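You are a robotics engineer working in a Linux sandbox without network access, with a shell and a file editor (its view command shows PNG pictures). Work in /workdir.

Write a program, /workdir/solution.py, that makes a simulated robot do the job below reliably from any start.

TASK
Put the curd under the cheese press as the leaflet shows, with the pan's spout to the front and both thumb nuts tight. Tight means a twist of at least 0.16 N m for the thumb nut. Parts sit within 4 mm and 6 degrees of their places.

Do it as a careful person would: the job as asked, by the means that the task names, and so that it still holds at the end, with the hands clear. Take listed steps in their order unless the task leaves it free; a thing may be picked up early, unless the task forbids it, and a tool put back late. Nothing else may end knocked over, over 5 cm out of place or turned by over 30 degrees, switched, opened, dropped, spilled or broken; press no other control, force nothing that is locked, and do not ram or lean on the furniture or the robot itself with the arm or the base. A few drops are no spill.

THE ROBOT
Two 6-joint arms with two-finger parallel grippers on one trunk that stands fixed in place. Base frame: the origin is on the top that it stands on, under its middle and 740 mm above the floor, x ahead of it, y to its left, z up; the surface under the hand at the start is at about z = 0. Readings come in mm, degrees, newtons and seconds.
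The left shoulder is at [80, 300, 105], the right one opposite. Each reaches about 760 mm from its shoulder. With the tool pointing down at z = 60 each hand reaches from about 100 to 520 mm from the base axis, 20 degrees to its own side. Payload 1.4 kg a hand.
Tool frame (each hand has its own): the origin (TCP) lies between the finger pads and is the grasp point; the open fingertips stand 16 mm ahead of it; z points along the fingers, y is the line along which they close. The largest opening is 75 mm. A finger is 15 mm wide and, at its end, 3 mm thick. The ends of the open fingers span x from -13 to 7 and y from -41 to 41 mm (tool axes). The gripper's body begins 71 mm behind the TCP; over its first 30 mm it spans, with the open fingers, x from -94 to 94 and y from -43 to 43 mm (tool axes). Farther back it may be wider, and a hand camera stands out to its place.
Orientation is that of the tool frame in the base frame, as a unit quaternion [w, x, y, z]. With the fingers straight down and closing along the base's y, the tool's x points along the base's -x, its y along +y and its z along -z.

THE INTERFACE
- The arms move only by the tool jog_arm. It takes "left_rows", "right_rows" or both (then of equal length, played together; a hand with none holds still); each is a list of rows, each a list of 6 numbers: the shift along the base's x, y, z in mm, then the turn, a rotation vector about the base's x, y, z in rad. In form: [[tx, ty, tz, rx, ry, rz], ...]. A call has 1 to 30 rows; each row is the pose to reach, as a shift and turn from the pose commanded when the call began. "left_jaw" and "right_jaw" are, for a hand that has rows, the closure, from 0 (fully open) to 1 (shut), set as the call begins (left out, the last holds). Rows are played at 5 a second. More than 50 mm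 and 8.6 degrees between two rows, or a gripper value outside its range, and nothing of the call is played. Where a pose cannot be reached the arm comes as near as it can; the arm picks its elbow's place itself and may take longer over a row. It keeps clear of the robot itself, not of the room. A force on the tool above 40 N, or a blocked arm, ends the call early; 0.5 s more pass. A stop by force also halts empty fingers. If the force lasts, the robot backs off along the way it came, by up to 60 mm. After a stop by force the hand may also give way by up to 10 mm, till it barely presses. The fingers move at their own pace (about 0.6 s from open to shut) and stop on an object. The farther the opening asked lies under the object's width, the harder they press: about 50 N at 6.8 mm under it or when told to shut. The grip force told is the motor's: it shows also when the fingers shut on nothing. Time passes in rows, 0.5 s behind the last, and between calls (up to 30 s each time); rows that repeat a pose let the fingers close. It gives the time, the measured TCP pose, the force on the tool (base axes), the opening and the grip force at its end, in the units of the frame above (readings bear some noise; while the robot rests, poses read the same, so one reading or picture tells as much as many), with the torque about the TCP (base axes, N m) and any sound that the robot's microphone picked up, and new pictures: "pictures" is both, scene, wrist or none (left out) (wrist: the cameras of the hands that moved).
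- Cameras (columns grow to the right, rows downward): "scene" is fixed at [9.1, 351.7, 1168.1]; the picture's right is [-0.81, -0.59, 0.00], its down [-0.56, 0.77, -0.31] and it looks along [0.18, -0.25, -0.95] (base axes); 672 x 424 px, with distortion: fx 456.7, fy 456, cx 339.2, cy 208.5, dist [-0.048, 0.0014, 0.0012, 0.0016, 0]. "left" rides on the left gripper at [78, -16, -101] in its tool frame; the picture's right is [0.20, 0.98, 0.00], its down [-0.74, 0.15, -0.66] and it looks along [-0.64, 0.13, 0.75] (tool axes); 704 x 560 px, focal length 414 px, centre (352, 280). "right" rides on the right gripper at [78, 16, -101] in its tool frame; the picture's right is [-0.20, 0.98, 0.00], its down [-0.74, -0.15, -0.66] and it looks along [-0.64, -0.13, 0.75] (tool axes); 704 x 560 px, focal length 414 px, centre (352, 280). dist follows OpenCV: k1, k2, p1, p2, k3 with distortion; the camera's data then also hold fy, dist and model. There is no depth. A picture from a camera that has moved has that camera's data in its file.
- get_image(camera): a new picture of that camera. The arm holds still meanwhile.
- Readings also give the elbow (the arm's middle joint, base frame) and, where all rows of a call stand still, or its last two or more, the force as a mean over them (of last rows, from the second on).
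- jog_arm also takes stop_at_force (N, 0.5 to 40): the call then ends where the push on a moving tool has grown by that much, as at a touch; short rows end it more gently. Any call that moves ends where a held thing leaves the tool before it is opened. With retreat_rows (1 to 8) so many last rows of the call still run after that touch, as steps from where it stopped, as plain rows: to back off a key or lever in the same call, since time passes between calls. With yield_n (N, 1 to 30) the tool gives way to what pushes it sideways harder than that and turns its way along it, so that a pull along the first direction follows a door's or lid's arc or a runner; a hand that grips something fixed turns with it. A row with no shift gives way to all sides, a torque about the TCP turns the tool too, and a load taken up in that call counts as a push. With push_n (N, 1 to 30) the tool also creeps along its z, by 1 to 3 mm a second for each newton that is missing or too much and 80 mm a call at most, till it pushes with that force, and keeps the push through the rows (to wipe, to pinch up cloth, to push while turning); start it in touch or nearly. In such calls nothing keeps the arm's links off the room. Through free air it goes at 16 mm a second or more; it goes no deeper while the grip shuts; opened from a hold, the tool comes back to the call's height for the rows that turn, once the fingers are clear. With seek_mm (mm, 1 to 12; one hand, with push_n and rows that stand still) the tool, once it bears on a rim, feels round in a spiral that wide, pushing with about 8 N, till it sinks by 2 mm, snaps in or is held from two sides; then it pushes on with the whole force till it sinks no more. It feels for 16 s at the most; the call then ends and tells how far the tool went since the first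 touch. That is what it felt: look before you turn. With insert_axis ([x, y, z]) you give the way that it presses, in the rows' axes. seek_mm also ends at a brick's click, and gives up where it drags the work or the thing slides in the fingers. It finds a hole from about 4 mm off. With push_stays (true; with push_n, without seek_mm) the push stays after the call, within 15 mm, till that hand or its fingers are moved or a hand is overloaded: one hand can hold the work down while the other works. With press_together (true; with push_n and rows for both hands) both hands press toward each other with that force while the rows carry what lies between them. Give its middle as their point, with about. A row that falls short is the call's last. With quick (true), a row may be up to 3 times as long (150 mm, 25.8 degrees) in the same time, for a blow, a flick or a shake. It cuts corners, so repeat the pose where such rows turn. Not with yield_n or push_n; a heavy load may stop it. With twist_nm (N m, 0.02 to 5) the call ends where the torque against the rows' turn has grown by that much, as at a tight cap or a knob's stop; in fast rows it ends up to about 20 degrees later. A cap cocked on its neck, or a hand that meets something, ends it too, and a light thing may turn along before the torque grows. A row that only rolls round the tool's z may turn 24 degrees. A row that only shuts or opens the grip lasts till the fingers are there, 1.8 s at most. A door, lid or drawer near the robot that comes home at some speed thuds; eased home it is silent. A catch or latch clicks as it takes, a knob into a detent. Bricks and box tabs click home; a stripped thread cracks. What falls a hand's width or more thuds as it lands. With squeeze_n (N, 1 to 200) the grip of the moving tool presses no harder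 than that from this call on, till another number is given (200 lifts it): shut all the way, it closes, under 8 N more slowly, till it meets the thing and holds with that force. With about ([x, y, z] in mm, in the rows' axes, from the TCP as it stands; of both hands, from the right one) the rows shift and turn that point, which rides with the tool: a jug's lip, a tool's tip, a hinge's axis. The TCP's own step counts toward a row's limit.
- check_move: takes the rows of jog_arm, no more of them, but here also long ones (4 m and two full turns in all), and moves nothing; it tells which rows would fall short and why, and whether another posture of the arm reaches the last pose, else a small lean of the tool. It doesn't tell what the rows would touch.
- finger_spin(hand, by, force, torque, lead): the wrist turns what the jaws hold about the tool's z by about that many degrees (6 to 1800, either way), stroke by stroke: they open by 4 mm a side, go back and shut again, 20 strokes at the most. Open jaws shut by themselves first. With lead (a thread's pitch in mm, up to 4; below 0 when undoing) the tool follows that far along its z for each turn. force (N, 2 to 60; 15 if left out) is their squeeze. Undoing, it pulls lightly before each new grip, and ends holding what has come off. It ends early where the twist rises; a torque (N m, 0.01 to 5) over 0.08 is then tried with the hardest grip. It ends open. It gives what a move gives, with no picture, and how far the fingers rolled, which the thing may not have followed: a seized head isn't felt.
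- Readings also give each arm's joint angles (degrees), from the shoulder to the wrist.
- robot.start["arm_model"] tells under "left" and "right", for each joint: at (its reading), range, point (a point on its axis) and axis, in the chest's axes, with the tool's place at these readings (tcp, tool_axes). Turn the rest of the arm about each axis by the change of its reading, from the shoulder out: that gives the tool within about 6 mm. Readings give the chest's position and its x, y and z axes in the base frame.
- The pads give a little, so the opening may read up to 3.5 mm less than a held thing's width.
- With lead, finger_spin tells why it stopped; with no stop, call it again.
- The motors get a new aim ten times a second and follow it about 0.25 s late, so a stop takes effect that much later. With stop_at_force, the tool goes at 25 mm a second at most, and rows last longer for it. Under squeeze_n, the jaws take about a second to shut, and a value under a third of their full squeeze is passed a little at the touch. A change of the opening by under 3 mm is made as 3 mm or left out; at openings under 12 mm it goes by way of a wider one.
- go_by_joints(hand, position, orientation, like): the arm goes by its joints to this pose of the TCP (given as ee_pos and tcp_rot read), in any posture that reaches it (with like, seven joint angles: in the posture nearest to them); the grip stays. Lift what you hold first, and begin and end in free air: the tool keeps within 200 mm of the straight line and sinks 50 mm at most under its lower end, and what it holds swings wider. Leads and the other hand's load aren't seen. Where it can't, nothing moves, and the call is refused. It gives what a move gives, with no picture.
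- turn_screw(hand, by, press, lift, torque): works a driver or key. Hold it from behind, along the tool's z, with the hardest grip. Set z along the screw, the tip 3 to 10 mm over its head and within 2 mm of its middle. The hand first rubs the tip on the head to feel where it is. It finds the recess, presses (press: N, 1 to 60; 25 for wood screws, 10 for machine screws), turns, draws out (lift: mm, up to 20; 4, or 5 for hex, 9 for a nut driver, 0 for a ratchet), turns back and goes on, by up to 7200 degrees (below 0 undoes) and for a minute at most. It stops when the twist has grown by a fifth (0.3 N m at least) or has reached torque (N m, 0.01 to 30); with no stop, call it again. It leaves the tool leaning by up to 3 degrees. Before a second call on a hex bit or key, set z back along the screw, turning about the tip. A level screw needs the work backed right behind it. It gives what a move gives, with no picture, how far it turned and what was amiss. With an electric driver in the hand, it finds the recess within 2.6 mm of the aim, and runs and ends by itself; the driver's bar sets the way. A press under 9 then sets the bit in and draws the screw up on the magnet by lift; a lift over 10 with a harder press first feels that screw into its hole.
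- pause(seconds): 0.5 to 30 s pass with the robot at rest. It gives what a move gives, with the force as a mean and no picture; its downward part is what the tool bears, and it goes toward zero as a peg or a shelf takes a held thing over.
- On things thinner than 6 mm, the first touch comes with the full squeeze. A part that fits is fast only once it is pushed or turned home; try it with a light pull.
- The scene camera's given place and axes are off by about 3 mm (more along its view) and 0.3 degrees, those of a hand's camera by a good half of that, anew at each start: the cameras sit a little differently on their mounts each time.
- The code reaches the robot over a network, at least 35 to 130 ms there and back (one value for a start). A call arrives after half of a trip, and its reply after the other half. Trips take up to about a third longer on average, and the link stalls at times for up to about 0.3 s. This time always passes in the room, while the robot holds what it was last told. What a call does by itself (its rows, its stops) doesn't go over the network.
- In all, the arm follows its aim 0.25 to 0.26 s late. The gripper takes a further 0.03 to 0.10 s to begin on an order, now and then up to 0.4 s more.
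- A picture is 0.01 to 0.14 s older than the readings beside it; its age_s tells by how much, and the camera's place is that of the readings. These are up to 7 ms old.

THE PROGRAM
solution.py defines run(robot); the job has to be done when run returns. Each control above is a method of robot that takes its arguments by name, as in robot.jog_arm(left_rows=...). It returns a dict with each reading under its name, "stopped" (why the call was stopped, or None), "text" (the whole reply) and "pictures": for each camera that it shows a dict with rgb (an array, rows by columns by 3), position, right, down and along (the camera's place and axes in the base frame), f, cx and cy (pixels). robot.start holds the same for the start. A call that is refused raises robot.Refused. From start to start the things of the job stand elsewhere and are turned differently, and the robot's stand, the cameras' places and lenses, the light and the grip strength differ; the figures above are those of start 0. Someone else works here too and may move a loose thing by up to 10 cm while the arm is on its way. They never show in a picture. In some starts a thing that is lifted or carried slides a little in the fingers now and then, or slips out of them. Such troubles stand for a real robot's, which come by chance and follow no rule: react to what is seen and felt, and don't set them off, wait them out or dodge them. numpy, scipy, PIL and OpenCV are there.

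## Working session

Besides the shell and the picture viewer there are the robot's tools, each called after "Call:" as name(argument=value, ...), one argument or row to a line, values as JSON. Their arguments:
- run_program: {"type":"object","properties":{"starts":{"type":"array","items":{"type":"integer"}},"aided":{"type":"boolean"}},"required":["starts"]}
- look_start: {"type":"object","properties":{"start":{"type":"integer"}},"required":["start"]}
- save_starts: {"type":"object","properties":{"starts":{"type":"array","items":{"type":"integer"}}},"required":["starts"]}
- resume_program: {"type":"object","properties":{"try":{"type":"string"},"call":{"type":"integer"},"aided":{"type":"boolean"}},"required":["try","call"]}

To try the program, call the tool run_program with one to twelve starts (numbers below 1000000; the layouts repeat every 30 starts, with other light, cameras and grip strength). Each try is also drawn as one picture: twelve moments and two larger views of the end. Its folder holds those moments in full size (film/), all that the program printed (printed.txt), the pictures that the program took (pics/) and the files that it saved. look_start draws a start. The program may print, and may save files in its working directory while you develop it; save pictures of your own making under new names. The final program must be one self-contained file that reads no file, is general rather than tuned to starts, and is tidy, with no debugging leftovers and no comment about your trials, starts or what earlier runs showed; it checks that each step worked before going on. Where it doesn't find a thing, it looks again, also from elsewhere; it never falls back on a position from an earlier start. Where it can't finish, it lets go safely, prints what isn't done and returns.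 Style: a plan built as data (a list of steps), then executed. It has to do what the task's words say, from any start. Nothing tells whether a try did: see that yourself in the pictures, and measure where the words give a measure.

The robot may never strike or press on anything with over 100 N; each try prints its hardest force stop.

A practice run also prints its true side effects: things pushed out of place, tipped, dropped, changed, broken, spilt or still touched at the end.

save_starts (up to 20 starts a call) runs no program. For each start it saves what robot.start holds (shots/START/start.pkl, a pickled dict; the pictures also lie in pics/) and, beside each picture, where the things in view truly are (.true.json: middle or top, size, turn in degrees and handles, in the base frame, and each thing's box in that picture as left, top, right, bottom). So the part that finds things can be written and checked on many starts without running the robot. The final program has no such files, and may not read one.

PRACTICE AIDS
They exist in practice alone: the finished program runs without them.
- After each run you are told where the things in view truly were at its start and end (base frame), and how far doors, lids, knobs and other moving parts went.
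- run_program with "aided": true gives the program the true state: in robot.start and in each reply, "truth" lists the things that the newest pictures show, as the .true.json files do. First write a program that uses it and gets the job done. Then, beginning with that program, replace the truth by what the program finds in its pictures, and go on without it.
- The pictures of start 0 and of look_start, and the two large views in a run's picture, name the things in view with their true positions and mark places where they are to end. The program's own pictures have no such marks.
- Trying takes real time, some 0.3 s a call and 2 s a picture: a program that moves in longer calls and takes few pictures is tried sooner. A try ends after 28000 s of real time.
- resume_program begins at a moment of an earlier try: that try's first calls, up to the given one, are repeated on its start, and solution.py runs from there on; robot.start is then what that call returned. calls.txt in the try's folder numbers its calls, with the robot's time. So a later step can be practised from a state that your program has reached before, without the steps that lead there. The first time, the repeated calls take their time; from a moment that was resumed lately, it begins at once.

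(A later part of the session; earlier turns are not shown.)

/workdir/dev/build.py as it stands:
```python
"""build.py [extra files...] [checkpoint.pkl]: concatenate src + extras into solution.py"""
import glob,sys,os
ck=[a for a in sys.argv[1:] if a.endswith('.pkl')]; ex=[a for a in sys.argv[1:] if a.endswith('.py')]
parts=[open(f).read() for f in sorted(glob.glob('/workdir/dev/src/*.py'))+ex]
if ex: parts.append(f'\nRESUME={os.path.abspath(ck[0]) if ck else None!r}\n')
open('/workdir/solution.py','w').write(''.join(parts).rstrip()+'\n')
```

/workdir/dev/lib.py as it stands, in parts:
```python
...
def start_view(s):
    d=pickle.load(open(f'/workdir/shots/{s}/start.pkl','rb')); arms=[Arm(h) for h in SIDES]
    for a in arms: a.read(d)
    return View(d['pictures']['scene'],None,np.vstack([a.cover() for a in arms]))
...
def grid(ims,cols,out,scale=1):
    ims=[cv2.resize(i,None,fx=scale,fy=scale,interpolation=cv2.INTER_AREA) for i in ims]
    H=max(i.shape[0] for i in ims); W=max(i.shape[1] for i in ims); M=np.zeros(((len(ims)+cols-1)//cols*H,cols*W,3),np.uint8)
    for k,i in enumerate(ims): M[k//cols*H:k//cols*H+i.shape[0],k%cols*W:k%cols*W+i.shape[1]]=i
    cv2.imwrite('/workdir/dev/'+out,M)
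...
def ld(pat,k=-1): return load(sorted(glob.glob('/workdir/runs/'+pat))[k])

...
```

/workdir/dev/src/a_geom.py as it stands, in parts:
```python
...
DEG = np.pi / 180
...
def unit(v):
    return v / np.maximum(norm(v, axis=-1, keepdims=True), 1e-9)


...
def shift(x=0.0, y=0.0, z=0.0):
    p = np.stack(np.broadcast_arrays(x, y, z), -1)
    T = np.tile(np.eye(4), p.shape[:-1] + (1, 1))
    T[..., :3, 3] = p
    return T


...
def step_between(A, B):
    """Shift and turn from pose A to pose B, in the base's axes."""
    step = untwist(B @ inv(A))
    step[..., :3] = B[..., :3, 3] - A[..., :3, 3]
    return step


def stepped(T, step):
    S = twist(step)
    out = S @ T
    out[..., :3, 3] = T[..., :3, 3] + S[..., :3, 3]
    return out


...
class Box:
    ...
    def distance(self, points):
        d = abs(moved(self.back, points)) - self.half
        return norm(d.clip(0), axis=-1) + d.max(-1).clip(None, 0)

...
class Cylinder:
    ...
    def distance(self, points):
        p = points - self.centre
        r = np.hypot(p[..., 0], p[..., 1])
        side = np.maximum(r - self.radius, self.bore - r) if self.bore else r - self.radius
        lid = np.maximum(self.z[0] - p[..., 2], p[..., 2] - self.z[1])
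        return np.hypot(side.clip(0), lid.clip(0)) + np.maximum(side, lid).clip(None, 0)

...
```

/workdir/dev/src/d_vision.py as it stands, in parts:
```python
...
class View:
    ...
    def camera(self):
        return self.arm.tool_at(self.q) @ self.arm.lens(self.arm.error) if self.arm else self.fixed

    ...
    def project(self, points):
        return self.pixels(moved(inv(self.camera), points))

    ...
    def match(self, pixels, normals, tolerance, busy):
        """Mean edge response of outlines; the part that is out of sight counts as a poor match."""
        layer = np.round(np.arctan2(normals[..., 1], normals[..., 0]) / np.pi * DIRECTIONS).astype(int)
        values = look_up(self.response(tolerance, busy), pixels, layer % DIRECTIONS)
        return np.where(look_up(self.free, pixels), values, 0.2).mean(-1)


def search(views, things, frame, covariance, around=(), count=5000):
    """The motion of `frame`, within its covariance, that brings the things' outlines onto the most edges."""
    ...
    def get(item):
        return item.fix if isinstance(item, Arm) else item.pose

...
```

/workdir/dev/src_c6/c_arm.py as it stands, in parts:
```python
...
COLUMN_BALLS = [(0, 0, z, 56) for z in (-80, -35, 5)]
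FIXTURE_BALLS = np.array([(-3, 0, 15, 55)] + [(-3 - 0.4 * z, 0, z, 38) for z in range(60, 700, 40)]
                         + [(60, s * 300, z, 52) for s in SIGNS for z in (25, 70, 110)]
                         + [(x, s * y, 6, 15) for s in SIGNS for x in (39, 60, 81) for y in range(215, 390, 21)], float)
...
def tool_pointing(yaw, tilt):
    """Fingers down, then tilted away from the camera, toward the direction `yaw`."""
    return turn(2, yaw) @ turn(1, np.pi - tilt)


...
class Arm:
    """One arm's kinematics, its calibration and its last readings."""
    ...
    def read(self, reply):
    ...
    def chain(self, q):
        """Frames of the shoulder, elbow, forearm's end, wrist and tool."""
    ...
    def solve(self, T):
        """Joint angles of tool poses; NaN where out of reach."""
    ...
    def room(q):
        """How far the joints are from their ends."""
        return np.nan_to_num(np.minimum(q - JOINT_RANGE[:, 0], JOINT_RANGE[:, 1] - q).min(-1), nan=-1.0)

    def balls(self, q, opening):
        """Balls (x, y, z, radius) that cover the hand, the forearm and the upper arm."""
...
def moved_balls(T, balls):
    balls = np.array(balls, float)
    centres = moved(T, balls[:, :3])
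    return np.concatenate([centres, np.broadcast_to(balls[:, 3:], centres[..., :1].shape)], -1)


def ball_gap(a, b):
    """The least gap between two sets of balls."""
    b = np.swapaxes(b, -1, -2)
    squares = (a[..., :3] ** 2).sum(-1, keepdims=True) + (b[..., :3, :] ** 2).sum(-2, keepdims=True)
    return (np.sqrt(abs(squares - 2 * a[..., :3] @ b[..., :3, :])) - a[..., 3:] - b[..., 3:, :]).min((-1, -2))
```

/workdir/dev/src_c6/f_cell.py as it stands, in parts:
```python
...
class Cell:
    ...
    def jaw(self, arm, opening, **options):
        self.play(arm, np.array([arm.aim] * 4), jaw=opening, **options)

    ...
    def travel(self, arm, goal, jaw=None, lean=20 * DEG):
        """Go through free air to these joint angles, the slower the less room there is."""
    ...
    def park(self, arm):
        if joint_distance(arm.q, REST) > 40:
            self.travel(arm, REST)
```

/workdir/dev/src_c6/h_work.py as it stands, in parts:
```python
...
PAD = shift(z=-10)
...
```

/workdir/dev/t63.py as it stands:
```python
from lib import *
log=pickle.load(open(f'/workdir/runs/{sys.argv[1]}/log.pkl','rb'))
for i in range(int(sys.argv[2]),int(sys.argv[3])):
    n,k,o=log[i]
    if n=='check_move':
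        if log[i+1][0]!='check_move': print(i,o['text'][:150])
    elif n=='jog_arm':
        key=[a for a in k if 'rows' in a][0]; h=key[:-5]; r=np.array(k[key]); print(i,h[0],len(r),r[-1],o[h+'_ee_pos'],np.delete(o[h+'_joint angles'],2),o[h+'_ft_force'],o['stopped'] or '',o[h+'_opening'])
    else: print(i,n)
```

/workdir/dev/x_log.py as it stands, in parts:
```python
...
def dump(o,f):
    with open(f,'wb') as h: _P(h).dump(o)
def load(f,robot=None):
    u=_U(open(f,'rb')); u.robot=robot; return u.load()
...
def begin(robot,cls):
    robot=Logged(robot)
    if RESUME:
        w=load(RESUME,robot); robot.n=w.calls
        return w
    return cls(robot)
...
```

```bash
cd /workdir/dev; python - <<'EOF'
from lib import *
out=pickle.load(open('/workdir/runs/031_start43/probe2.pkl','rb'))
import re
T={}
for name,hand,g,yaw,tilt,lean,q,text in out:
    if name!=13: continue
    short=[int(r)-9 for r in re.findall(r'\d+',text.split('(')[0])]
    short=[r for r in short if r>=0]
    T[lean,tilt,yaw]=(-60+5*min(short)) if short else 99
    if short and 'body' not in text: T[lean,tilt,yaw]=-99
for lean in (-20,0,20):
    print('lean',lean); print('    ',' '.join('%3d'%y for y in range(0,360,15)))
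    for tilt in range(-30,61,10):
        row=['%3d'%T[lean,tilt,y] if (lean,tilt,y) in T else '  .' for y in range(0,360,15)]
        if any(r!='  .' for r in row): print('%3d '%tilt,' '.join(row))
EOF
```

```text
lean -20
       0  15  30  45  60  75  90 105 120 135 150 165 180 195 210 225 240 255 270 285 300 315 330 345
-30   15  -5 -10 -10 -20   .   .   .   .   .   .   .   .   .   .   . -50 -35  10  99  99  99  99  99
-20    5 -10 -15 -15 -20 -50   .   .   .   .   .   .   .   .   .   .   . -45 -20   5  99  99  99  99
-10  -10 -15 -15 -15 -20 -40   .   .   .   .   .   .   .   .   .   .   . -45 -45 -25  -5  99  99  99
  0  -20 -20 -15 -15 -15 -30   .   .   .   .   .   .   .   .   .   .   .   .   .   . -25  99  99 -15
 10  -30   . -15 -15   .   .   .   .   .   .   .   .   .   .   .   .   .   .   .   .   . -35 -35 -35
 20  -35 -25   .   .   .   .   .   .   .   .   .   .   .   .   .   .   .   .   .   .   . -40 -40 -40
 30    .   .   .   .   .   .   .   .   .   .   .   .   .   .   .   .   .   .   .   . -55 -45 -45 -45
lean 0
       0  15  30  45  60  75  90 105 120 135 150 165 180 195 210 225 240 255 270 285 300 315 330 345
-30  -15   . -35 -40   .   .   .   .   .   .   .   .   .   . -45 -35 -25 -10  99  99  99  99  99  99
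-20  -20 -30 -35 -45   .   .   .   .   .   .   .   .   . -40 -40 -40 -35 -20  10  15   0   5   5  99
-10  -30 -35 -40 -40   .   .   .   .   .   .   .   .   . -40 -40 -40 -35 -35 -15 -15 -25 -20 -10 -15
  0  -35 -35 -35 -35   .   .   .   .   .   .   . -60 -60 -40 -35 -35 -35 -35 -35   .   .   . -20 -35
 10  -40 -40 -40 -40   .   .   .   .   .   .   .   . -60 -35 -40 -40 -40 -40 -40   .   .   . -40 -40
 20  -40 -40   .   .   .   .   .   .   .   .   .   .   . -35 -40 -40 -55 -55 -40   .   .   . -60 -45
 30    .   .   .   .   .   .   .   .   .   .   .   .   .   .   . -50 -60   .   .   .   . -60 -60   .
lean 20
       0  15  30  45  60  75  90 105 120 135 150 165 180 195 210 225 240 255 270 285 300 315 330 345
-30  -60 -60 -60   .   .   .   .   .   .   .   .   . -99 -25 -10 -10  -5   5  99  99  99   0 -15 -45
-20  -60 -60   .   .   .   .   .   .   .   .   .   . -99 -25 -10 -10 -10  -5  99  99   0 -25 -50 -60
-10  -60   .   .   .   .   .   .   .   .   .   . -99 -99 -20 -10 -10 -10 -10   5  99 -20   .   . -60
  0  -60   .   .   .   .   .   .   .   .   . -99 -99 -99 -15 -10 -10   . -15 -10   0   .   .   . -60
 10    .   .   .   .   .   .   .   .   .   .   . -60 -60 -10 -10 -10   . -25 -35 -35   .   .   . -60
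 20    .   .   .   .   .   .   .   .   .   .   .   .   .   . -10 -10   . -35 -40 -40   .   .   . -60
 30    .   .   .   .   .   .   .   .   .   .   .   .   .   .   . -10 -20 -40 -45 -60   .   .   .   .
```

```bash
cd /workdir/dev; cat > x_exp.py <<'EOF'

def run(robot):
    w=begin(robot,Builder); r=w.robot
    L,a=w.arms; out=[]; t0=time.time()
    w.park(L); w.travel(a,np.array([0,-15,85,80,90,0])*DEG,jaw=28)
    for op in (24,34):
        w.jaw(a,op)
        for z in (17,24):
          for dx in (0,5):
            for yaw in range(255,361,15):
              for tilt in (-35,-30,-20,-10,0):
                T=shift(95,-411,z)@tool_pointing(yaw*DEG,tilt*DEG)@PAD@shift(dx)
                poses=np.array([T@shift(z=z) for z in np.arange(-45,16,5)]); q=a.solve(poses)
                if a.room(q[:11]).min()<0: continue
                way=a.chain(np.linspace(a.q,q[0],10)[1:-1])[4]
                rows=step_between(a.aim,np.vstack([way,poses]))
                for before, row in zip(rows, rows[1:]):
                    if norm(row[3:] - before[3:]) > np.pi:
                        row[3:] -= 2 * np.pi * unit(row[3:])
                o=r.check_move(**{a.hand+'_rows':rows.round(5).tolist()})
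                out.append((op,z,dx,yaw,tilt,q,o['text']))
    pickle.dump(out,open('probe3.pkl','wb')); print(len(out),time.time()-t0)
EOF
python build.py x_log.py x_exp.py ../runs/033_start43/ck0271_step6.pkl
```

```text
(no output)
```

Call:
resume_program(
  try="033_start43",
  call=271,
)

```text
start 43: the program ran to its end; ended at 606 s after 323 calls; force stops 0; side effects: none; picture: runs/034_start43/film.png
truly, at the start (base frame, mm): whey pan middle [261.0, 150.0, 10.0], turned -88.0 degrees; wooden follower middle [347.0, -489.0, 32.0], turned -12.0 degrees; cross bar middle [417.0, 237.0, 10.0], turned 114.0 degrees; coil spring middle [119.0, -49.0, 15.0], turned -13.0 degrees; coil spring middle [95.0, -411.0, 15.0], turned 137.0 degrees; thumb nut middle [226.0, 305.0, 7.0], turned -13.0 degrees; thumb nut middle [297.0, 316.0, 7.0], turned 119.0 degrees; leaflet middle [607.0, -117.0, 133.0], turned -88.0 degrees
truly, at the end (base frame, mm): whey pan middle [231.0, -71.0, 32.0], turned -90.0 degrees; curd mould middle [244.0, -70.0, 67.0], turned 62.0 degrees; wooden follower middle [244.0, -70.0, 113.0], turned 33.0 degrees; cross bar middle [245.0, -71.0, 141.0], turned 90.0 degrees; coil spring middle [245.0, -165.0, 166.0], turned -43.0 degrees; thumb nut middle [226.0, 305.0, 7.0], turned -13.0 degrees; thumb nut middle [297.0, 316.0, 7.0], turned 119.0 degrees; leaflet middle [607.0, -117.0, 133.0], turned -88.0 degrees
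320 42.06596803665161
```

```bash
cd /workdir/dev; cat > t64.py <<'EOF'
from lib import *
out=pickle.load(open('/workdir/runs/034_start43/probe3.pkl','rb'))
T={}
for op,z,dx,yaw,tilt,q,text in out:
    short=[int(r)-9 for r in re.findall(r'\d+',text.split('(')[0])]
    short=[r for r in short if r>=0]
    T[op,z,dx,tilt,yaw]=('%3d'%(-45+5*min(short)) if short else ' ok')+'/%-2d'%(Arm.room(q[:10]).min()/DEG)
for op in (24,34):
  for z in (17,24):
    print('op',op,'z',z,'   dx 0 | 5'); print('    ',' '.join('%6d'%y for y in range(255,361,15)))
    for tilt in (-35,-30,-20,-10,0):
        print('%3d '%tilt,' | '.join(' '.join(T.get((op,z,dx,tilt,y),'     .') for y in range(255,361,15)) for dx in (0,5)))
EOF
python t64.py
```

```text
op 24 z 17    dx 0 | 5
        255    270    285    300    315    330    345    360
-35   15/7   ok/6   ok/5   ok/6   ok/6   ok/8   ok/9   ok/11 | -15/6   15/5   ok/5   ok/5   ok/6   ok/7   ok/9  -15/11
-30    5/9   ok/8   ok/8   ok/8   ok/9   ok/10  ok/11  10/12 | -20/8  -10/8   ok/7   ok/7   ok/8   ok/9   -5/10 -15/12
-20  -15/13  ok/12  10/12   0/12   0/13   0/13  ok/14 -10/14 | -30/12 -20/12   5/12  -5/12  -5/12   0/13 -15/13 -30/14
-10  -35/16  -5/16 -20/16 -30/16 -25/16 -15/16  -5/16 -30/15 | -40/15 -40/15 -25/15 -35/15 -30/15 -15/15 -40/15 -40/15
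  0  -40/18 -40/19 -45/19 -45/19 -45/18 -25/18 -40/17 -45/16 | -40/18 -40/18 -45/18 -45/18 -45/18 -45/17 -45/16 -45/15
op 24 z 24    dx 0 | 5
        255    270    285    300    315    330    345    360
-35  -10/5   ok/4   ok/4   ok/4   ok/5   ok/6   ok/8  -10/9  | -15/5  -10/4   -5/3   ok/4   ok/4   -5/6  -10/7  -15/9 
-30  -10/7   ok/6   ok/6   ok/6   ok/7   ok/8   ok/9  -10/11 | -20/7  -10/6   -5/6   ok/6   ok/7   -5/8  -10/9  -15/10
-20  -15/11   5/11  15/10   5/10   5/11   5/11  ok/12 -15/12 | -30/11 -20/10 -10/10   0/10   0/10 -10/11 -15/11 -30/12
-10  -30/14 -15/14 -15/14 -25/14 -20/14 -10/14 -10/14 -30/14 | -35/14 -30/14 -20/14 -30/14 -25/14 -15/14 -30/14 -35/13
  0  -35/16 -35/17 -45/17 -45/17 -45/17 -20/16 -35/15 -35/14 | -35/16 -35/16 -45/16 -45/16 -45/16 -35/16 -35/15 -35/14
op 34 z 17    dx 0 | 5
        255    270    285    300    315    330    345    360
-35  -15/7   ok/6   ok/5   ok/6   ok/6   ok/8   ok/9   -5/11 | -25/6  -15/5   ok/5   ok/5   ok/6   ok/7  -10/9  -20/11
-30  -20/9   ok/8   ok/8   ok/8   ok/9   ok/10  ok/11 -15/12 | -25/8  -15/8   ok/7   ok/7   ok/8   ok/9  -15/10 -25/12
-20  -30/13  15/12  10/12   0/12   0/13   0/13  ok/14 -25/14 | -40/12 -25/12   5/12  -5/12  -5/12   0/13 -25/13 -40/14
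-10  -40/16 -25/16 -20/16 -30/16 -25/16 -15/16 -20/16 -40/15 | -40/15 -40/15 -25/15 -35/15 -30/15 -20/15 -40/15 -40/15
  0  -40/18 -40/19 -45/19 -45/19 -45/18 -25/18 -45/17 -45/16 | -40/18 -40/18 -45/18 -45/18 -45/18 -45/17 -45/16 -45/15
op 34 z 24    dx 0 | 5
        255    270    285    300    315    330    345    360
-35  -15/5   -5/4   ok/4   ok/4   ok/5   ok/6   ok/8  -15/9  | -25/5  -15/4   -5/3   ok/4   ok/4   -5/6  -10/7  -20/9 
-30  -20/7  -10/6   ok/6   ok/6   ok/7   ok/8   -5/9  -15/11 | -25/7  -15/6   -5/6   ok/6   ok/7   -5/8  -15/9  -25/10
-20  -30/11 -15/11  15/10   5/10   5/11   5/11 -10/12 -25/12 | -30/11 -25/10 -10/10   0/10   0/10 -10/11 -25/11 -35/12
-10  -35/14 -25/14 -15/14 -25/14 -20/14 -10/14 -20/14 -35/14 | -35/14 -35/14 -25/14 -30/14 -25/14 -20/14 -35/14 -35/13
  0  -35/16 -35/17 -45/17 -45/17 -45/17 -20/16 -35/15 -35/14 | -35/16 -35/16 -45/16 -45/16 -45/16 -35/16 -35/15 -35/14
```

```bash
cd /workdir/dev; python t63.py 033_start43 438 452 | cut -c1-260; python - <<'EOF'
from lib import *
log=pickle.load(open('/workdir/runs/033_start43/log.pkl','rb'))
a=Arm('right')
for i in (441,442,443):
    n,k,o=log[i]
    if n!='jog_arm': continue
    p=[l for l in log[:i] if l[0]=='jog_arm'][-1][2]; a.read(p)
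    P=stepped(a.reading,np.array(k['right_rows'])[0])
    print(i,o['text'][:300]); print(np.array([a.solve(stepped(a.reading,np.array(r))) for r in k['right_rows']])[::3]/DEG)
EOF
```

```text
442 every row is in reach
443 r 15 [-210.49 -121.04 -225.77   -0.19    0.51    0.88] [203.4, -438.2, 170.5] [-61.4  -5.3 102.3  87.9  77.6  33.5] [-1.5, 0.4, -1.6]  34.1
444 get_image
445 every row is in reach
446 r 8 [ -3.32  21.55 -61.44   0.     0.    -0.  ] [198.1, -419.6, 109.0] [-60.2  -9.  119.5  74.6  77.5  34.5] [-0.6, -0.1, 0.0]  34.1
447 get_image
448 r 6 [ -2.94  11.75 -33.22   0.     0.     0.  ] [194.9, -407.4, 75.3] [-59.3 -10.3 128.4  66.9  77.5  35.5] [-0.7, -0.6, 0.4]  34.1
449 r 5 [-12.    -2.48 -12.     0.03   0.03   0.03] [184.3, -409.4, 64.6] [-61.1  -7.7 129.3  66.3  78.4  32. ] [-0.2, -0.6, 0.9]  34.1
450 r 2 [ 0.   -1.18  0.   -0.   -0.    0.  ] [184.5, -410.1, 63.7] [-61.3  -7.4 129.3  66.1  78.4  31.9] [0.8, 0.5, 0.0]  34.1
451 r 4 [ 0.  0.  0. -0. -0. -0.] [184.5, -410.1, 63.7] [-61.3  -7.4 129.3  66.1  78.4  31.9] [0.0, 0.5, 0.6]  34.1
443 time: 669.3
left_ee_pos: [323.3, 323.2, 351.8]
left_tcp_rot: [-0.058, 0.817, -0.43, 0.381]
left_ft_force: [0.5, -0.7, -0.7]
left_wrist_torque: [-0.01, 0.0, -0.01]
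left_opening: 0.0
left_grip_force: 39.7
left_joint angles: [-34.7, -20.3, 0.0, 86.3, 83.1, 55.0, 99.8]
left_elbow: [1.1, 259.0, 353.0]
ri
[[-36.65 -19.43  86.46  84.6   55.92  95.83]
 [-46.66 -13.64  92.66  85.94  64.79  70.92]
 [-57.2   -7.54  99.18  87.39  74.1   44.71]
 [-67.5   -1.58 105.55  88.78  83.23  19.08]
 [-73.38   1.82 109.19  89.57  88.44   4.46]]
```

```bash
cd /workdir/dev; python - <<'EOF'
from lib import *
log=pickle.load(open('/workdir/runs/033_start43/log.pkl','rb'))
print(log[443][2]['text']); print({k:v for k,v in log[443][2].items() if k!='text'})
import collections
c=collections.Counter()
for f in glob.glob('/workdir/runs/03*/log.pkl'):
    for n,k,o in pickle.load(open(f,'rb'))[1:]:
        if n=='jog_arm':
            for l in o['text'].split('\n'):
                if not re.match(r'(time|left_|right_|chest)',l): c[re.sub(r'-?[\d.]+','N',l)[:250]]+=1
for t,n in c.most_common(20): print(n,t)
EOF
```

```text
time: 669.3
left_ee_pos: [323.3, 323.2, 351.8]
left_tcp_rot: [-0.058, 0.817, -0.43, 0.381]
left_ft_force: [0.5, -0.7, -0.7]
left_wrist_torque: [-0.01, 0.0, -0.01]
left_opening: 0.0
left_grip_force: 39.7
left_joint angles: [-34.7, -20.3, 0.0, 86.3, 83.1, 55.0, 99.8]
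left_elbow: [1.1, 259.0, 353.0]
right_ee_pos: [203.4, -438.2, 170.5]
right_tcp_rot: [-0.015, 0.734, 0.669, 0.115]
right_ft_force: [-1.5, 0.4, -1.6]
right_wrist_torque: [-0.05, -0.03, -0.01]
right_opening: 34.1
right_grip_force: 0.1
right_joint angles: [-61.4, -5.3, 0.0, 102.3, 87.9, 77.6, 33.5]
right_elbow: [57.8, -296.0, 368.2]
right hand out of reach, approached as far as the arm can: row 9 (row 9: joint 4 at its end (1 is at the shoulder); short by 20.0 mm and 4.0 degrees)
right joints allow a turn about the tool's z of: [10.0, -100.0]
chest position: [-0.1, -0.0, 105.0]
chest axes: [[1.0, 0.0, 0.0], [0.0, 1.0, 0.0], [0.0, 0.0, 1.0]]
{'stopped': None, 'time': 669.3, 'left_ee_pos': [323.3, 323.2, 351.8], 'left_tcp_rot': [-0.058, 0.817, -0.43, 0.381], 'left_ft_force': [0.5, -0.7, -0.7], 'left_wrist_torque': [-0.01, 0.0, -0.01], 'left_opening': 0.0, 'left_grip_force': 39.7, 'left_joint angles': [-34.7, -20.3, 0.0, 86.3, 83.1, 55.0, 99.8], 'left_elbow': [1.1, 259.0, 353.0], 'right_ee_pos': [203.4, -438.2, 170.5], 'right_tcp_rot': [-0.015, 0.734, 0.669, 0.115], 'right_ft_force': [-1.5, 0.4, -1.6], 'right_wrist_torque': [-0.05, -0.03, -0.01], 'right_opening': 34.1, 'right_grip_force': 0.1, 'right_joint angles': [-61.4, -5.3, 0.0, 102.3, 87.9, 77.6, 33.5], 'right_elbow': [57.8, -296.0, 368.2], 'right hand out of reach, approached as far as the arm can': 'row 9 (row 9: joint 4 at its end (1 is at the shoulder); short by 20.0 mm and 4.0 degrees)', "right joints allow a turn about the tool's z of": [10.0, -100.0], 'chest position': [-0.1, -0.0, 105.0], 'chest axes': [[1.0, 0.0, 0.0], [0.0, 1.0, 0.0], [0.0, 0.0, 1.0]]}
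2773 right joints allow a turn about the tool's z of: [N, N]
2590 left joints allow a turn about the tool's z of: [N, N]
27 right hand out of reach, approached as far as the arm can: row N (row N: the arm would meet the robot's body; short by N mm and N degrees)
12 stopped in row N (left hand): the torque grew by the amount asked; the commanded pose is now the measured one
12 stopped in row N (right hand): the torque grew by the amount asked; the commanded pose is now the measured one
11 right hand out of reach, approached as far as the arm can: row N (row N: joint N at its end (N is at the shoulder); short by N mm and N degrees)
6 right hand out of reach, approached as far as the arm can: row N (row N: the arm would meet the other arm; short by N mm and N degrees)
4 stopped in row N (right hand): the held thing left the tool; the commanded pose is now the measured one
2 heard: thud
1 stopped in row N (left hand): the held thing left the tool; the commanded pose is now the measured one
1 the left forearm leant on something, up to N N
1 the left wrist leant on something, up to N N
1 left hand out of reach, approached as far as the arm can: row N (row N: the arm would meet the other arm; short by N mm and N degrees)
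```

```bash
cd /workdir/dev; python - <<'EOF'
from lib import *
for f in sorted(glob.glob('/workdir/runs/0[23]*/log.pkl')):
    for i,(n,k,o) in enumerate(pickle.load(open(f,'rb'))):
        if n=='jog_arm':
            for l in o['text'].split('\n'):
                if re.search('out of reach|leant|thud',l): print(f.split('/')[3],i,len([v for a,v in k.items() if 'rows' in a][0]),l.replace('out of reach, approached as far as the arm can','OOR')[:170])
EOF
```

```text
027_start36 358 6 right hand OOR: row 5 (row 5: the arm would meet the robot's body; short by 3.0 mm and 0.0 degrees)
027_start36 360 2 right hand OOR: row 1 (row 1: the arm would meet the robot's body; short by 4.0 mm and 0.0 degrees)
027_start37 523 8 right hand OOR: row 4 (row 4: the arm would meet the robot's body; short by 8.0 mm and 0.0 degrees)
027_start37 525 6 right hand OOR: row 1 (row 1: the arm would meet the robot's body; short by 6.0 mm and 0.0 degrees)
027_start37 526 5 right hand OOR: row 1 (row 1: the arm would meet the robot's body; short by 4.0 mm and 1.0 degrees)
027_start37 559 8 right hand OOR: row 5 (row 5: the arm would meet the robot's body; short by 8.0 mm and 0.0 degrees)
027_start37 561 6 right hand OOR: row 1 (row 1: the arm would meet the robot's body; short by 5.0 mm and 0.0 degrees)
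027_start37 562 5 right hand OOR: row 1 (row 1: the arm would meet the robot's body; short by 4.0 mm and 1.0 degrees)
027_start37 595 8 right hand OOR: row 4 (row 4: the arm would meet the robot's body; short by 11.0 mm and 0.0 degrees)
027_start37 597 6 right hand OOR: row 1 (row 1: the arm would meet the robot's body; short by 6.0 mm and 0.0 degrees)
027_start37 598 5 right hand OOR: row 1 (row 1: the arm would meet the robot's body; short by 4.0 mm and 1.0 degrees)
027_start37 631 8 right hand OOR: row 4 (row 4: the arm would meet the robot's body; short by 6.0 mm and 0.0 degrees)
027_start37 633 6 right hand OOR: row 1 (row 1: the arm would meet the robot's body; short by 5.0 mm and 0.0 degrees)
027_start37 634 5 right hand OOR: row 1 (row 1: the arm would meet the robot's body; short by 4.0 mm and 1.0 degrees)
027_start37 667 8 right hand OOR: row 4 (row 4: the arm would meet the robot's body; short by 9.0 mm and 0.0 degrees)
027_start37 669 6 right hand OOR: row 1 (row 1: the arm would meet the robot's body; short by 5.0 mm and 0.0 degrees)
027_start37 670 5 right hand OOR: row 1 (row 1: the arm would meet the robot's body; short by 4.0 mm and 1.0 degrees)
027_start37 703 8 right hand OOR: row 4 (row 4: the arm would meet the robot's body; short by 14.0 mm and 0.0 degrees)
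027_start37 705 6 right hand OOR: row 1 (row 1: the arm would meet the robot's body; short by 7.0 mm and 0.0 degrees)
027_start37 706 5 right hand OOR: row 1 (row 1: the arm would meet the robot's body; short by 4.0 mm and 1.0 degrees)
027_start38 145 16 left hand OOR: row 12 (row 12: the arm would meet the robot's body; short by 3.0 mm and 1.0 degrees)
027_start38 431 6 left hand OOR: row 1 (row 1: the arm would meet the robot's body; short by 4.0 mm and 0.0 degrees)
027_start38 432 5 left hand OOR: row 2 (row 2: the arm would meet the robot's body; short by 7.0 mm and 1.0 degrees)
027_start38 515 6 left hand OOR: row 2 (row 2: the arm would meet the robot's body; short by 17.0 mm and 0.0 degrees)
027_start38 516 5 left hand OOR: row 1 (row 1: the arm would meet the robot's body; short by 3.0 mm and 0.0 degrees)
027_start38 594 6 left hand OOR: row 2 (row 2: the arm would meet the robot's body; short by 20.0 mm and 0.0 degrees)
027_start38 595 5 left hand OOR: row 2 (row 2: the arm would meet the robot's body; short by 7.0 mm and 0.0 degrees)
027_start38 675 6 left hand OOR: row 2 (row 2: the arm would meet the robot's body; short by 17.0 mm and 0.0 degrees)
027_start38 676 5 left hand OOR: row 2 (row 2: the arm would meet the robot's body; short by 7.0 mm and 1.0 degrees)
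027_start40 274 8 right hand OOR: row 7 (row 7: the arm would meet the robot's body; short by 4.0 mm and 0.0 degrees)
027_start40 276 6 right hand OOR: row 1 (row 1: the arm would meet the robot's body; short by 7.0 mm and 0.0 degrees)
027_start40 277 5 right hand OOR: row 2 (row 2: the arm would meet the robot's body; short by 6.0 mm and 0.0 degrees)
027_start40 282 10 right hand OOR: row 6 (row 6: joint 4 at its end (1 is at the shoulder); short by 4.0 mm and 0.0 degrees)
027_start40 309 8 right hand OOR: row 5 (row 5: the arm would meet the robot's body; short by 3.0 mm and 0.0 degrees)
027_start40 311 6 right hand OOR: row 1 (row 1: the arm would meet the robot's body; short by 7.0 mm and 0.0 degrees)
027_start40 312 5 right hand OOR: row 1 (row 1: the arm would meet the robot's body; short by 3.0 mm and 0.0 degrees)
027_start40 317 10 right hand OOR: row 6 (row 6: joint 4 at its end (1 is at the shoulder); short by 7.0 mm and 0.0 degrees)
027_start40 344 8 right hand OOR: row 7 (row 7: the arm would meet the robot's body; short by 4.0 mm and 0.0 degrees)
027_start40 346 6 right hand OOR: row 1 (row 1: the arm would meet the robot's body; short by 6.0 mm and 0.0 degrees)
027_start40 347 5 right hand OOR: row 1 (row 1: the arm would meet the robot's body; short by 3.0 mm and 0.0 degrees)
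027_start40 352 10 right hand OOR: row 7 (row 7: joint 4 at its end (1 is at the shoulder); short by 12.0 mm and 0.0 degrees)
027_start40 379 8 right hand OOR: row 4 (row 4: the arm would meet the robot's body; short by 7.0 mm and 0.0 degrees)
027_start40 381 6 right hand OOR: row 1 (row 1: the arm would meet the robot's body; short by 5.0 mm and 0.0 degrees)
027_start40 382 5 right hand OOR: row 2 (row 2: the arm would meet the robot's body; short by 7.0 mm and 1.0 degrees)
027_start40 387 10 right hand OOR: row 5 (row 5: joint 4 at its end (1 is at the shoulder); short by 4.0 mm and 0.0 degrees)
027_start40 415 8 right hand OOR: row 4 (row 4: the arm would meet the robot's body; short by 3.0 mm and 0.0 degrees)
027_start40 417 6 right hand OOR: row 1 (row 1: the arm would meet the robot's body; short by 8.0 mm and 0.0 degrees)
027_start40 418 5 right hand OOR: row 2 (row 2: the arm would meet the robot's body; short by 6.0 mm and 1.0 degrees)
027_start40 423 9 right hand OOR: row 5 (row 5: joint 4 at its end (1 is at the shoulder); short by 9.0 mm and 0.0 degrees)
027_start40 451 8 right hand OOR: row 6 (row 6: the arm would meet the robot's body; short by 5.0 mm and 0.0 degrees)
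027_start40 453 6 right hand OOR: row 1 (row 1: the arm would meet the robot's body; short by 6.0 mm and 0.0 degrees)
027_start40 454 5 right hand OOR: row 2 (row 2: the arm would meet the robot's body; short by 6.0 mm and 0.0 degrees)
027_start40 459 10 right hand OOR: row 6 (row 6: joint 4 at its end (1 is at the shoulder); short by 5.0 mm and 0.0 degrees)
032_start38 449 22 right hand OOR: row 16 (row 16: joint 4 at its end (1 is at the shoulder); short by 4.0 mm and 5.0 degrees)
032_start40 246 4 heard: thud
032_start41 596 8 right hand OOR: row 5 (row 5: the arm would meet the robot's body; short by 6.0 mm and 0.0 degrees)
032_start41 598 6 right hand OOR: row 1 (row 1: the arm would meet the robot's body; short by 7.0 mm and 0.0 degrees)
032_start41 599 5 right hand OOR: row 1 (row 1: the arm would meet the robot's body; short by 6.0 mm and 0.0 degrees)
032_start41 638 6 right hand OOR: row 3 (row 3: the arm would meet the robot's body; short by 4.0 mm and 0.0 degrees)
032_start41 639 5 right hand OOR: row 2 (row 2: the arm would meet the robot's body; short by 6.0 mm and 0.0 degrees)
032_start41 640 5 right hand OOR: row 2 (row 2: the arm would meet the robot's body; short by 5.0 mm and 0.0 degrees)
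032_start41 678 6 right hand OOR: row 3 (row 3: the arm would meet the robot's body; short by 4.0 mm and 0.0 degrees)
032_start41 679 5 right hand OOR: row 2 (row 2: the arm would meet the robot's body; short by 5.0 mm and 0.0 degrees)
032_start41 680 5 right hand OOR: row 2 (row 2: the arm would meet the robot's body; short by 6.0 mm and 0.0 degrees)
032_start43 427 8 right hand OOR: row 6 (row 6: the arm would meet the robot's body; short by 3.0 mm and 0.0 degrees)
032_start43 429 6 right hand OOR: row 1 (row 1: the arm would meet the robot's body; short by 6.0 mm and 0.0 degrees)
032_start43 430 5 right hand OOR: row 1 (row 1: the arm would meet the robot's body; short by 3.0 mm and 0.0 degrees)
032_start43 433 10 right hand OOR: row 6 (row 6: joint 4 at its end (1 is at the shoulder); short by 12.0 mm and 0.0 degrees)
032_start43 522 8 right hand OOR: row 6 (row 6: the arm would meet the robot's body; short by 4.0 mm and 0.0 degrees)
032_start43 524 6 right hand OOR: row 1 (row 1: the arm would meet the robot's body; short by 6.0 mm and 0.0 degrees)
032_start43 525 5 right hand OOR: row 1 (row 1: the arm would meet the robot's body; short by 4.0 mm and 0.0 degrees)
032_start43 528 10 right hand OOR: row 6 (row 6: joint 4 at its end (1 is at the shoulder); short by 12.0 mm and 0.0 degrees)
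032_start43 615 8 right hand OOR: row 6 (row 6: the arm would meet the robot's body; short by 5.0 mm and 0.0 degrees)
032_start43 617 6 right hand OOR: row 1 (row 1: the arm would meet the robot's body; short by 6.0 mm and 0.0 degrees)
032_start43 618 5 right hand OOR: row 1 (row 1: the arm would meet the robot's body; short by 4.0 mm and 0.0 degrees)
032_start43 621 10 right hand OOR: row 6 (row 6: joint 4 at its end (1 is at the shoulder); short by 9.0 mm and 0.0 degrees)
032_start43 707 8 right hand OOR: row 6 (row 6: the arm would meet the robot's body; short by 5.0 mm and 0.0 degrees)
032_start43 709 6 right hand OOR: row 1 (row 1: the arm would meet the robot's body; short by 6.0 mm and 0.0 degrees)
032_start43 710 5 right hand OOR: row 1 (row 1: the arm would meet the robot's body; short by 3.0 mm and 0.0 degrees)
032_start43 713 10 right hand OOR: row 6 (row 6: joint 4 at its end (1 is at the shoulder); short by 7.0 mm and 0.0 degrees)
032_start43 801 8 right hand OOR: row 6 (row 6: the arm would meet the robot's body; short by 4.0 mm and 0.0 degrees)
032_start43 803 6 right hand OOR: row 1 (row 1: the arm would meet the robot's body; short by 6.0 mm and 0.0 degrees)
032_start43 804 5 right hand OOR: row 1 (row 1: the arm would meet the robot's body; short by 4.0 mm and 0.0 degrees)
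032_start43 807 10 right hand OOR: row 6 (row 6: joint 4 at its end (1 is at the shoulder); short by 10.0 mm and 0.0 degrees)
032_start43 897 8 right hand OOR: row 6 (row 6: the arm would meet the robot's body; short by 4.0 mm and 0.0 degrees)
032_start43 899 6 right hand OOR: row 1 (row 1: the arm would meet the robot's body; short by 6.0 mm and 0.0 degrees)
032_start43 900 5 right hand OOR: row 1 (row 1: the arm would meet the robot's body; short by 4.0 mm and 0.0 degrees)
032_start43 903 10 right hand OOR: row 6 (row 6: joint 4 at its end (1 is at the shoulder); short by 10.0 mm and 0.0 degrees)
033_start43 105 26 the left forearm leant on something, up to 4 N
033_start43 106 12 the left wrist leant on something, up to 4 N
033_start43 443 15 right hand OOR: row 9 (row 9: joint 4 at its end (1 is at the shoulder); short by 20.0 mm and 4.0 degrees)
033_start43 917 15 right hand OOR: row 9 (row 9: joint 4 at its end (1 is at the shoulder); short by 29.0 mm and 6.0 degrees)
033_start43 1077 15 right hand OOR: row 8 (row 8: joint 4 at its end (1 is at the shoulder); short by 21.0 mm and 4.0 degrees)
033_start43 1238 15 right hand OOR: row 8 (row 8: joint 4 at its end (1 is at the shoulder); short by 30.0 mm and 7.0 degrees)
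033_start45 65 9 left hand OOR: row 2 (row 2: the arm would meet the other arm; short by 13.0 mm and 1.0 degrees)
033_start45 66 5 right hand OOR: row 2 (row 2: the arm would meet the other arm; short by 9.0 mm and 0.0 degrees)
033_start45 67 5 right hand OOR: row 1 (row 1: the arm would meet the other arm; short by 3.0 mm and 0.0 degrees)
033_start45 85 17 right hand OOR: row 14 (row 14: the arm would meet the other arm; short by 4.0 mm and 1.0 degrees)
033_start45 98 6 right hand OOR: row 3 (row 3: the arm would meet the other arm; short by 4.0 mm and 4.0 degrees)
033_start45 102 7 right hand OOR: row 7 (row 7: the arm would meet the other arm; short by 3.0 mm and 0.0 degrees)
033_start45 103 8 right hand OOR: row 2 (row 2: the arm would meet the other arm; short by 3.0 mm and 0.0 degrees)
033_start49 614 4 heard: thud
```

```bash
cd /workdir/dev; python t63.py 033_start43 100 112 | cut -c1-200; cat > t65.py <<'EOF'
from lib import *
# gaps between the arms by part, at given calls
run=sys.argv[1]; w=ld(run+'/ck*step1*',0); log=pickle.load(open(f'/workdir/runs/{run}/log.pkl','rb'))
names=['hand','wrist','fore','upper','col']
for i in map(int,sys.argv[2:]):
    for a in w.arms: a.read(log[i][2])
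    B=[a.balls(a.q,a.opening)+[moved_balls(a.root,COLUMN_BALLS)] for a in w.arms]
    G=np.array([[ball_gap(x,y) for y in B[1]] for x in B[0]]); k=np.unravel_index(G.argmin(),G.shape)
    x,y=B[0][k[0]],B[1][k[1]]; D=norm(x[:,None,:3]-y[:,:3],axis=2)-x[:,None,3]-y[:,3]; j=np.unravel_index(D.argmin(),D.shape)
    print(i,'gap %.0f'%G.min(),'L',names[k[0]],j[0],'R',names[k[1]],j[1],'fixture',[[round(float(ball_gap(b,FIXTURE_BALLS))) for b in X[:3]] for X in B],
      'leaflet',[[round(float((w.things[1].distance(b[:,:3])-b[:,3]).min())) for b in X[:3]] for X in B], [l[-60:] for l in log[i][2]['text'].split('\n') if 'other arm' in l])
EOF
python t65.py 033_start45 63 65 66 67 85 98 102 103;  python t65.py 033_start43 104 105 106 107
```

```text
100 r 13 [-38.26  63.51 -19.46   0.01  -0.02   0.76] [269.7, -113.8, 173.0] [ 37.8  -2.5  95.5  73.   74.9 -35.1] [0.7, 0.4, -3.8]  3.4
101 r 10 [-72.51  39.03 -28.32   0.     0.     0.22] [197.3, -76.6, 143.8] [ 54.2  -7.4 106.7  66.1  75.6 -31.3] [0.9, -0.7, -2.8]  3.4
102 get_image
103 l 10 [ -17.88 -125.2   -13.26    0.39   -0.11   -0.62] [304.5, 198.5, 344.8] [  2.  -20.5  82.7  80.6  72.1  88.7] [1.1, -0.1, -0.1]  0.0
104 l 13 [-84.18 -45.54 -53.43   0.74  -0.23  -0.87] [221.3, 151.9, 293.7] [ 41.4 -22.   85.   85.3 100.7  54.3] [0.3, 0.1, 0.6]  0.0
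105 l 26 [-156.58 -177.68    7.27    0.47   -0.91   -1.26] [65.3, -23.4, 300.3] [111.4  -9.3  89.   58.7 140.5  11.2] [0.5, -0.2, -0.3]  0.0
106 l 12 [  60.42   -4.98 -119.53    0.47   -0.11    0.08] [123.9, -29.1, 181.7] [ 99.9   3.2  99.2  56.8 136.5   2.1] [0.1, -0.9, -1.3]  0.0
107 l 9 [ 19.81  -5.74 -67.13   0.35  -0.11  -0.02] [143.9, -35.2, 115.5] [ 97.3  18.3  97.8  58.8 138.2  -4. ] [-0.1, -0.1, 0.2]  0.0
108 r 5 [  0.24   0.6  -13.97  -0.    -0.    -0.  ] [197.0, -75.7, 129.1] [ 54.4  -7.5 110.2  62.7  75.6 -31.2] [0.8, -0.3, -2.7]  3.4
109 r 2 [ 1.42 -0.42 -1.44  0.   -0.01  0.  ] [197.9, -77.0, 127.0] [ 54.4  -8.1 111.2  61.8  76.2 -31.2] [1.6, -1.2, -3.7]  3.4
110 get_image
111 get_image
63 gap 120 L wrist 0 R wrist 1 fixture [[213, 321, 165], [208, 282, 160]] leaflet [[139, 190, 285], [90, 46, 144]] []
65 gap 36 L wrist 0 R fore 1 fixture [[109, 198, 171], [208, 282, 160]] leaflet [[239, 296, 336], [90, 47, 145]] [' would meet the other arm; short by 13.0 mm and 1.0 degrees)']
66 gap 35 L wrist 0 R fore 1 fixture [[109, 199, 171], [208, 281, 160]] leaflet [[239, 296, 335], [90, 47, 144]] ['m would meet the other arm; short by 9.0 mm and 0.0 degrees)']
67 gap 35 L wrist 0 R fore 1 fixture [[109, 199, 171], [208, 280, 160]] leaflet [[239, 296, 335], [90, 47, 145]] ['m would meet the other arm; short by 3.0 mm and 0.0 degrees)']
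85 gap 36 L wrist 0 R fore 5 fixture [[110, 199, 171], [211, 276, 160]] leaflet [[238, 295, 335], [85, 86, 132]] ['m would meet the other arm; short by 4.0 mm and 1.0 degrees)']
98 gap 36 L wrist 0 R fore 1 fixture [[110, 199, 171], [207, 281, 160]] leaflet [[238, 295, 335], [91, 47, 144]] ['m would meet the other arm; short by 4.0 mm and 4.0 degrees)']
102 gap 35 L wrist 0 R fore 1 fixture [[110, 199, 171], [205, 276, 160]] leaflet [[238, 295, 335], [92, 48, 144]] ['m would meet the other arm; short by 3.0 mm and 0.0 degrees)']
103 gap 35 L wrist 0 R fore 1 fixture [[110, 199, 171], [205, 276, 160]] leaflet [[238, 295, 335], [92, 48, 144]] ['m would meet the other arm; short by 3.0 mm and 0.0 degrees)']
104 gap 128 L hand 53 R wrist 0 fixture [[188, 301, 158], [122, 253, 156]] leaflet [[197, 263, 369], [212, 181, 269]] []
105 gap 117 L hand 4 R hand 57 fixture [[45, 25, 141], [122, 253, 156]] leaflet [[398, 462, 387], [212, 182, 269]] []
106 gap 51 L hand 6 R hand 50 fixture [[31, 44, 81], [122, 253, 156]] leaflet [[335, 421, 383], [212, 182, 269]] []
107 gap 57 L hand 2 R hand 0 fixture [[30, 36, 47], [122, 253, 156]] leaflet [[313, 416, 376], [212, 182, 269]] []
```

```bash
cd /workdir/dev; python - <<'EOF'
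from lib import *
run='033_start43'; w=ld(run+'/ck*step1*',0); log=pickle.load(open(f'/workdir/runs/{run}/log.pkl','rb'))
a=w.arms[0]
for i in (104,105,106):
    a.read(log[i][2]); B=a.balls(a.q,0); print(i,B[1].round().tolist(),B[2].round().tolist())
print(log[0][2]['pictures']['scene']['position'])
grid([cv2.imread(f'/workdir/runs/{run}/film/{f}') for f in ('00_0s.png','04_238s.png')]+[cv2.imread(f'/workdir/runs/{run}/pics/000_scene.png')],2,'v.png',1)
EOF
```

```text
104 [[194.0, 161.0, 491.0, 40.0], [125.0, 223.0, 516.0, 44.0]] [[-32.0, 364.0, 404.0, 38.0], [-1.0, 337.0, 426.0, 38.0], [29.0, 309.0, 448.0, 38.0], [59.0, 282.0, 469.0, 38.0], [89.0, 255.0, 491.0, 38.0], [-17.0, 351.0, 351.0, 48.0]]
105 [[-76.0, 15.0, 456.0, 40.0], [-40.0, 104.0, 466.0, 44.0]] [[47.0, 321.0, 424.0, 38.0], [30.0, 279.0, 432.0, 38.0], [13.0, 237.0, 440.0, 38.0], [-4.0, 195.0, 448.0, 38.0], [-21.0, 153.0, 456.0, 38.0], [47.0, 319.0, 367.0, 48.0]]
106 [[-27.0, -70.0, 328.0, 40.0], [-12.0, 15.0, 371.0, 44.0]] [[29.0, 244.0, 423.0, 38.0], [21.0, 200.0, 413.0, 38.0], [13.0, 155.0, 403.0, 38.0], [5.0, 111.0, 393.0, 38.0], [-3.0, 67.0, 383.0, 38.0], [33.0, 263.0, 370.0, 48.0]]
[-213.2 -111.3 1480.7]
```

View /workdir/dev/v.png

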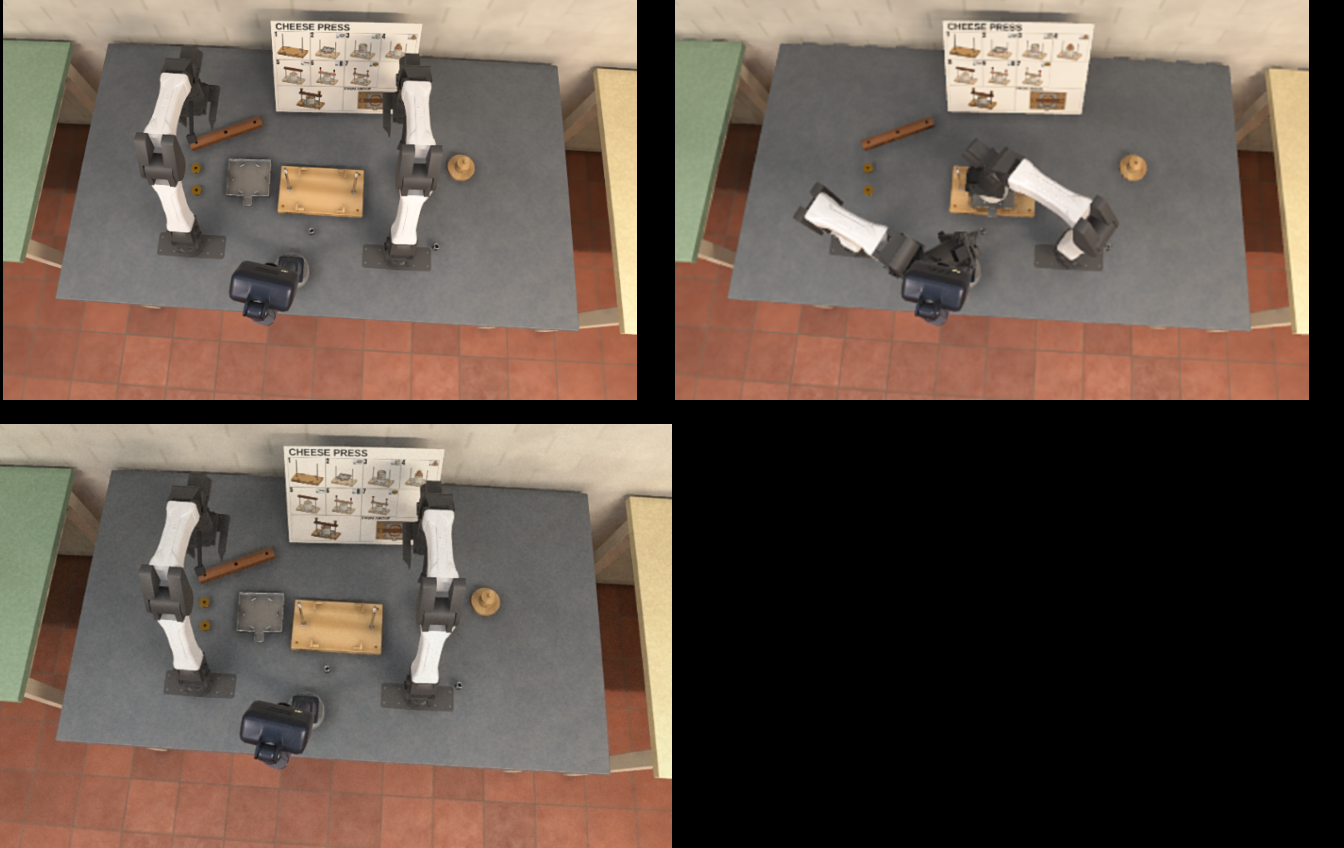

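```bash
cd /workdir/dev; python - <<'EOF'
from lib import *
ims=[]
C=[]
for s in range(30):
    v=start_view(s); C.append(v.camera[:3,3])
C=np.array(C); print(C.round()[[np.argmin(C[:,0]),np.argmax(C[:,0]),np.argmin(C[:,1]),np.argmax(C[:,1]),np.argmin(C[:,2])]])
for s in [0,13,int(np.argmin(C[:,0])),int(np.argmax(C[:,0])),int(np.argmin(C[:,1])),int(np.argmax(C[:,1]))]:
    v=start_view(s); im=cv2.resize(v.rgb[...,::-1],None,fx=1.2,fy=1.2)
    for b in FIXTURE_BALLS[:17]:
        u=v.project(b[None,:3])[0]*1.2; d=(inv(v.camera)@np.r_[b[:3],1])[2]
        cv2.circle(im,tuple(u.astype(int)),int(b[3]*v.focal[0]/d*1.2),(0,0,255),1)
    cv2.putText(im,str(s),(10,30),0,1,(255,255,0)); ims.append(im)
grid(ims,2,'v.png',1)
EOF
```

```text
[[ -494.  -818.   991.]
 [  108.  -350.  1079.]
 [ -408. -1179.   455.]
 [ -156.   777.  1059.]
 [ -408. -1179.   455.]]
```

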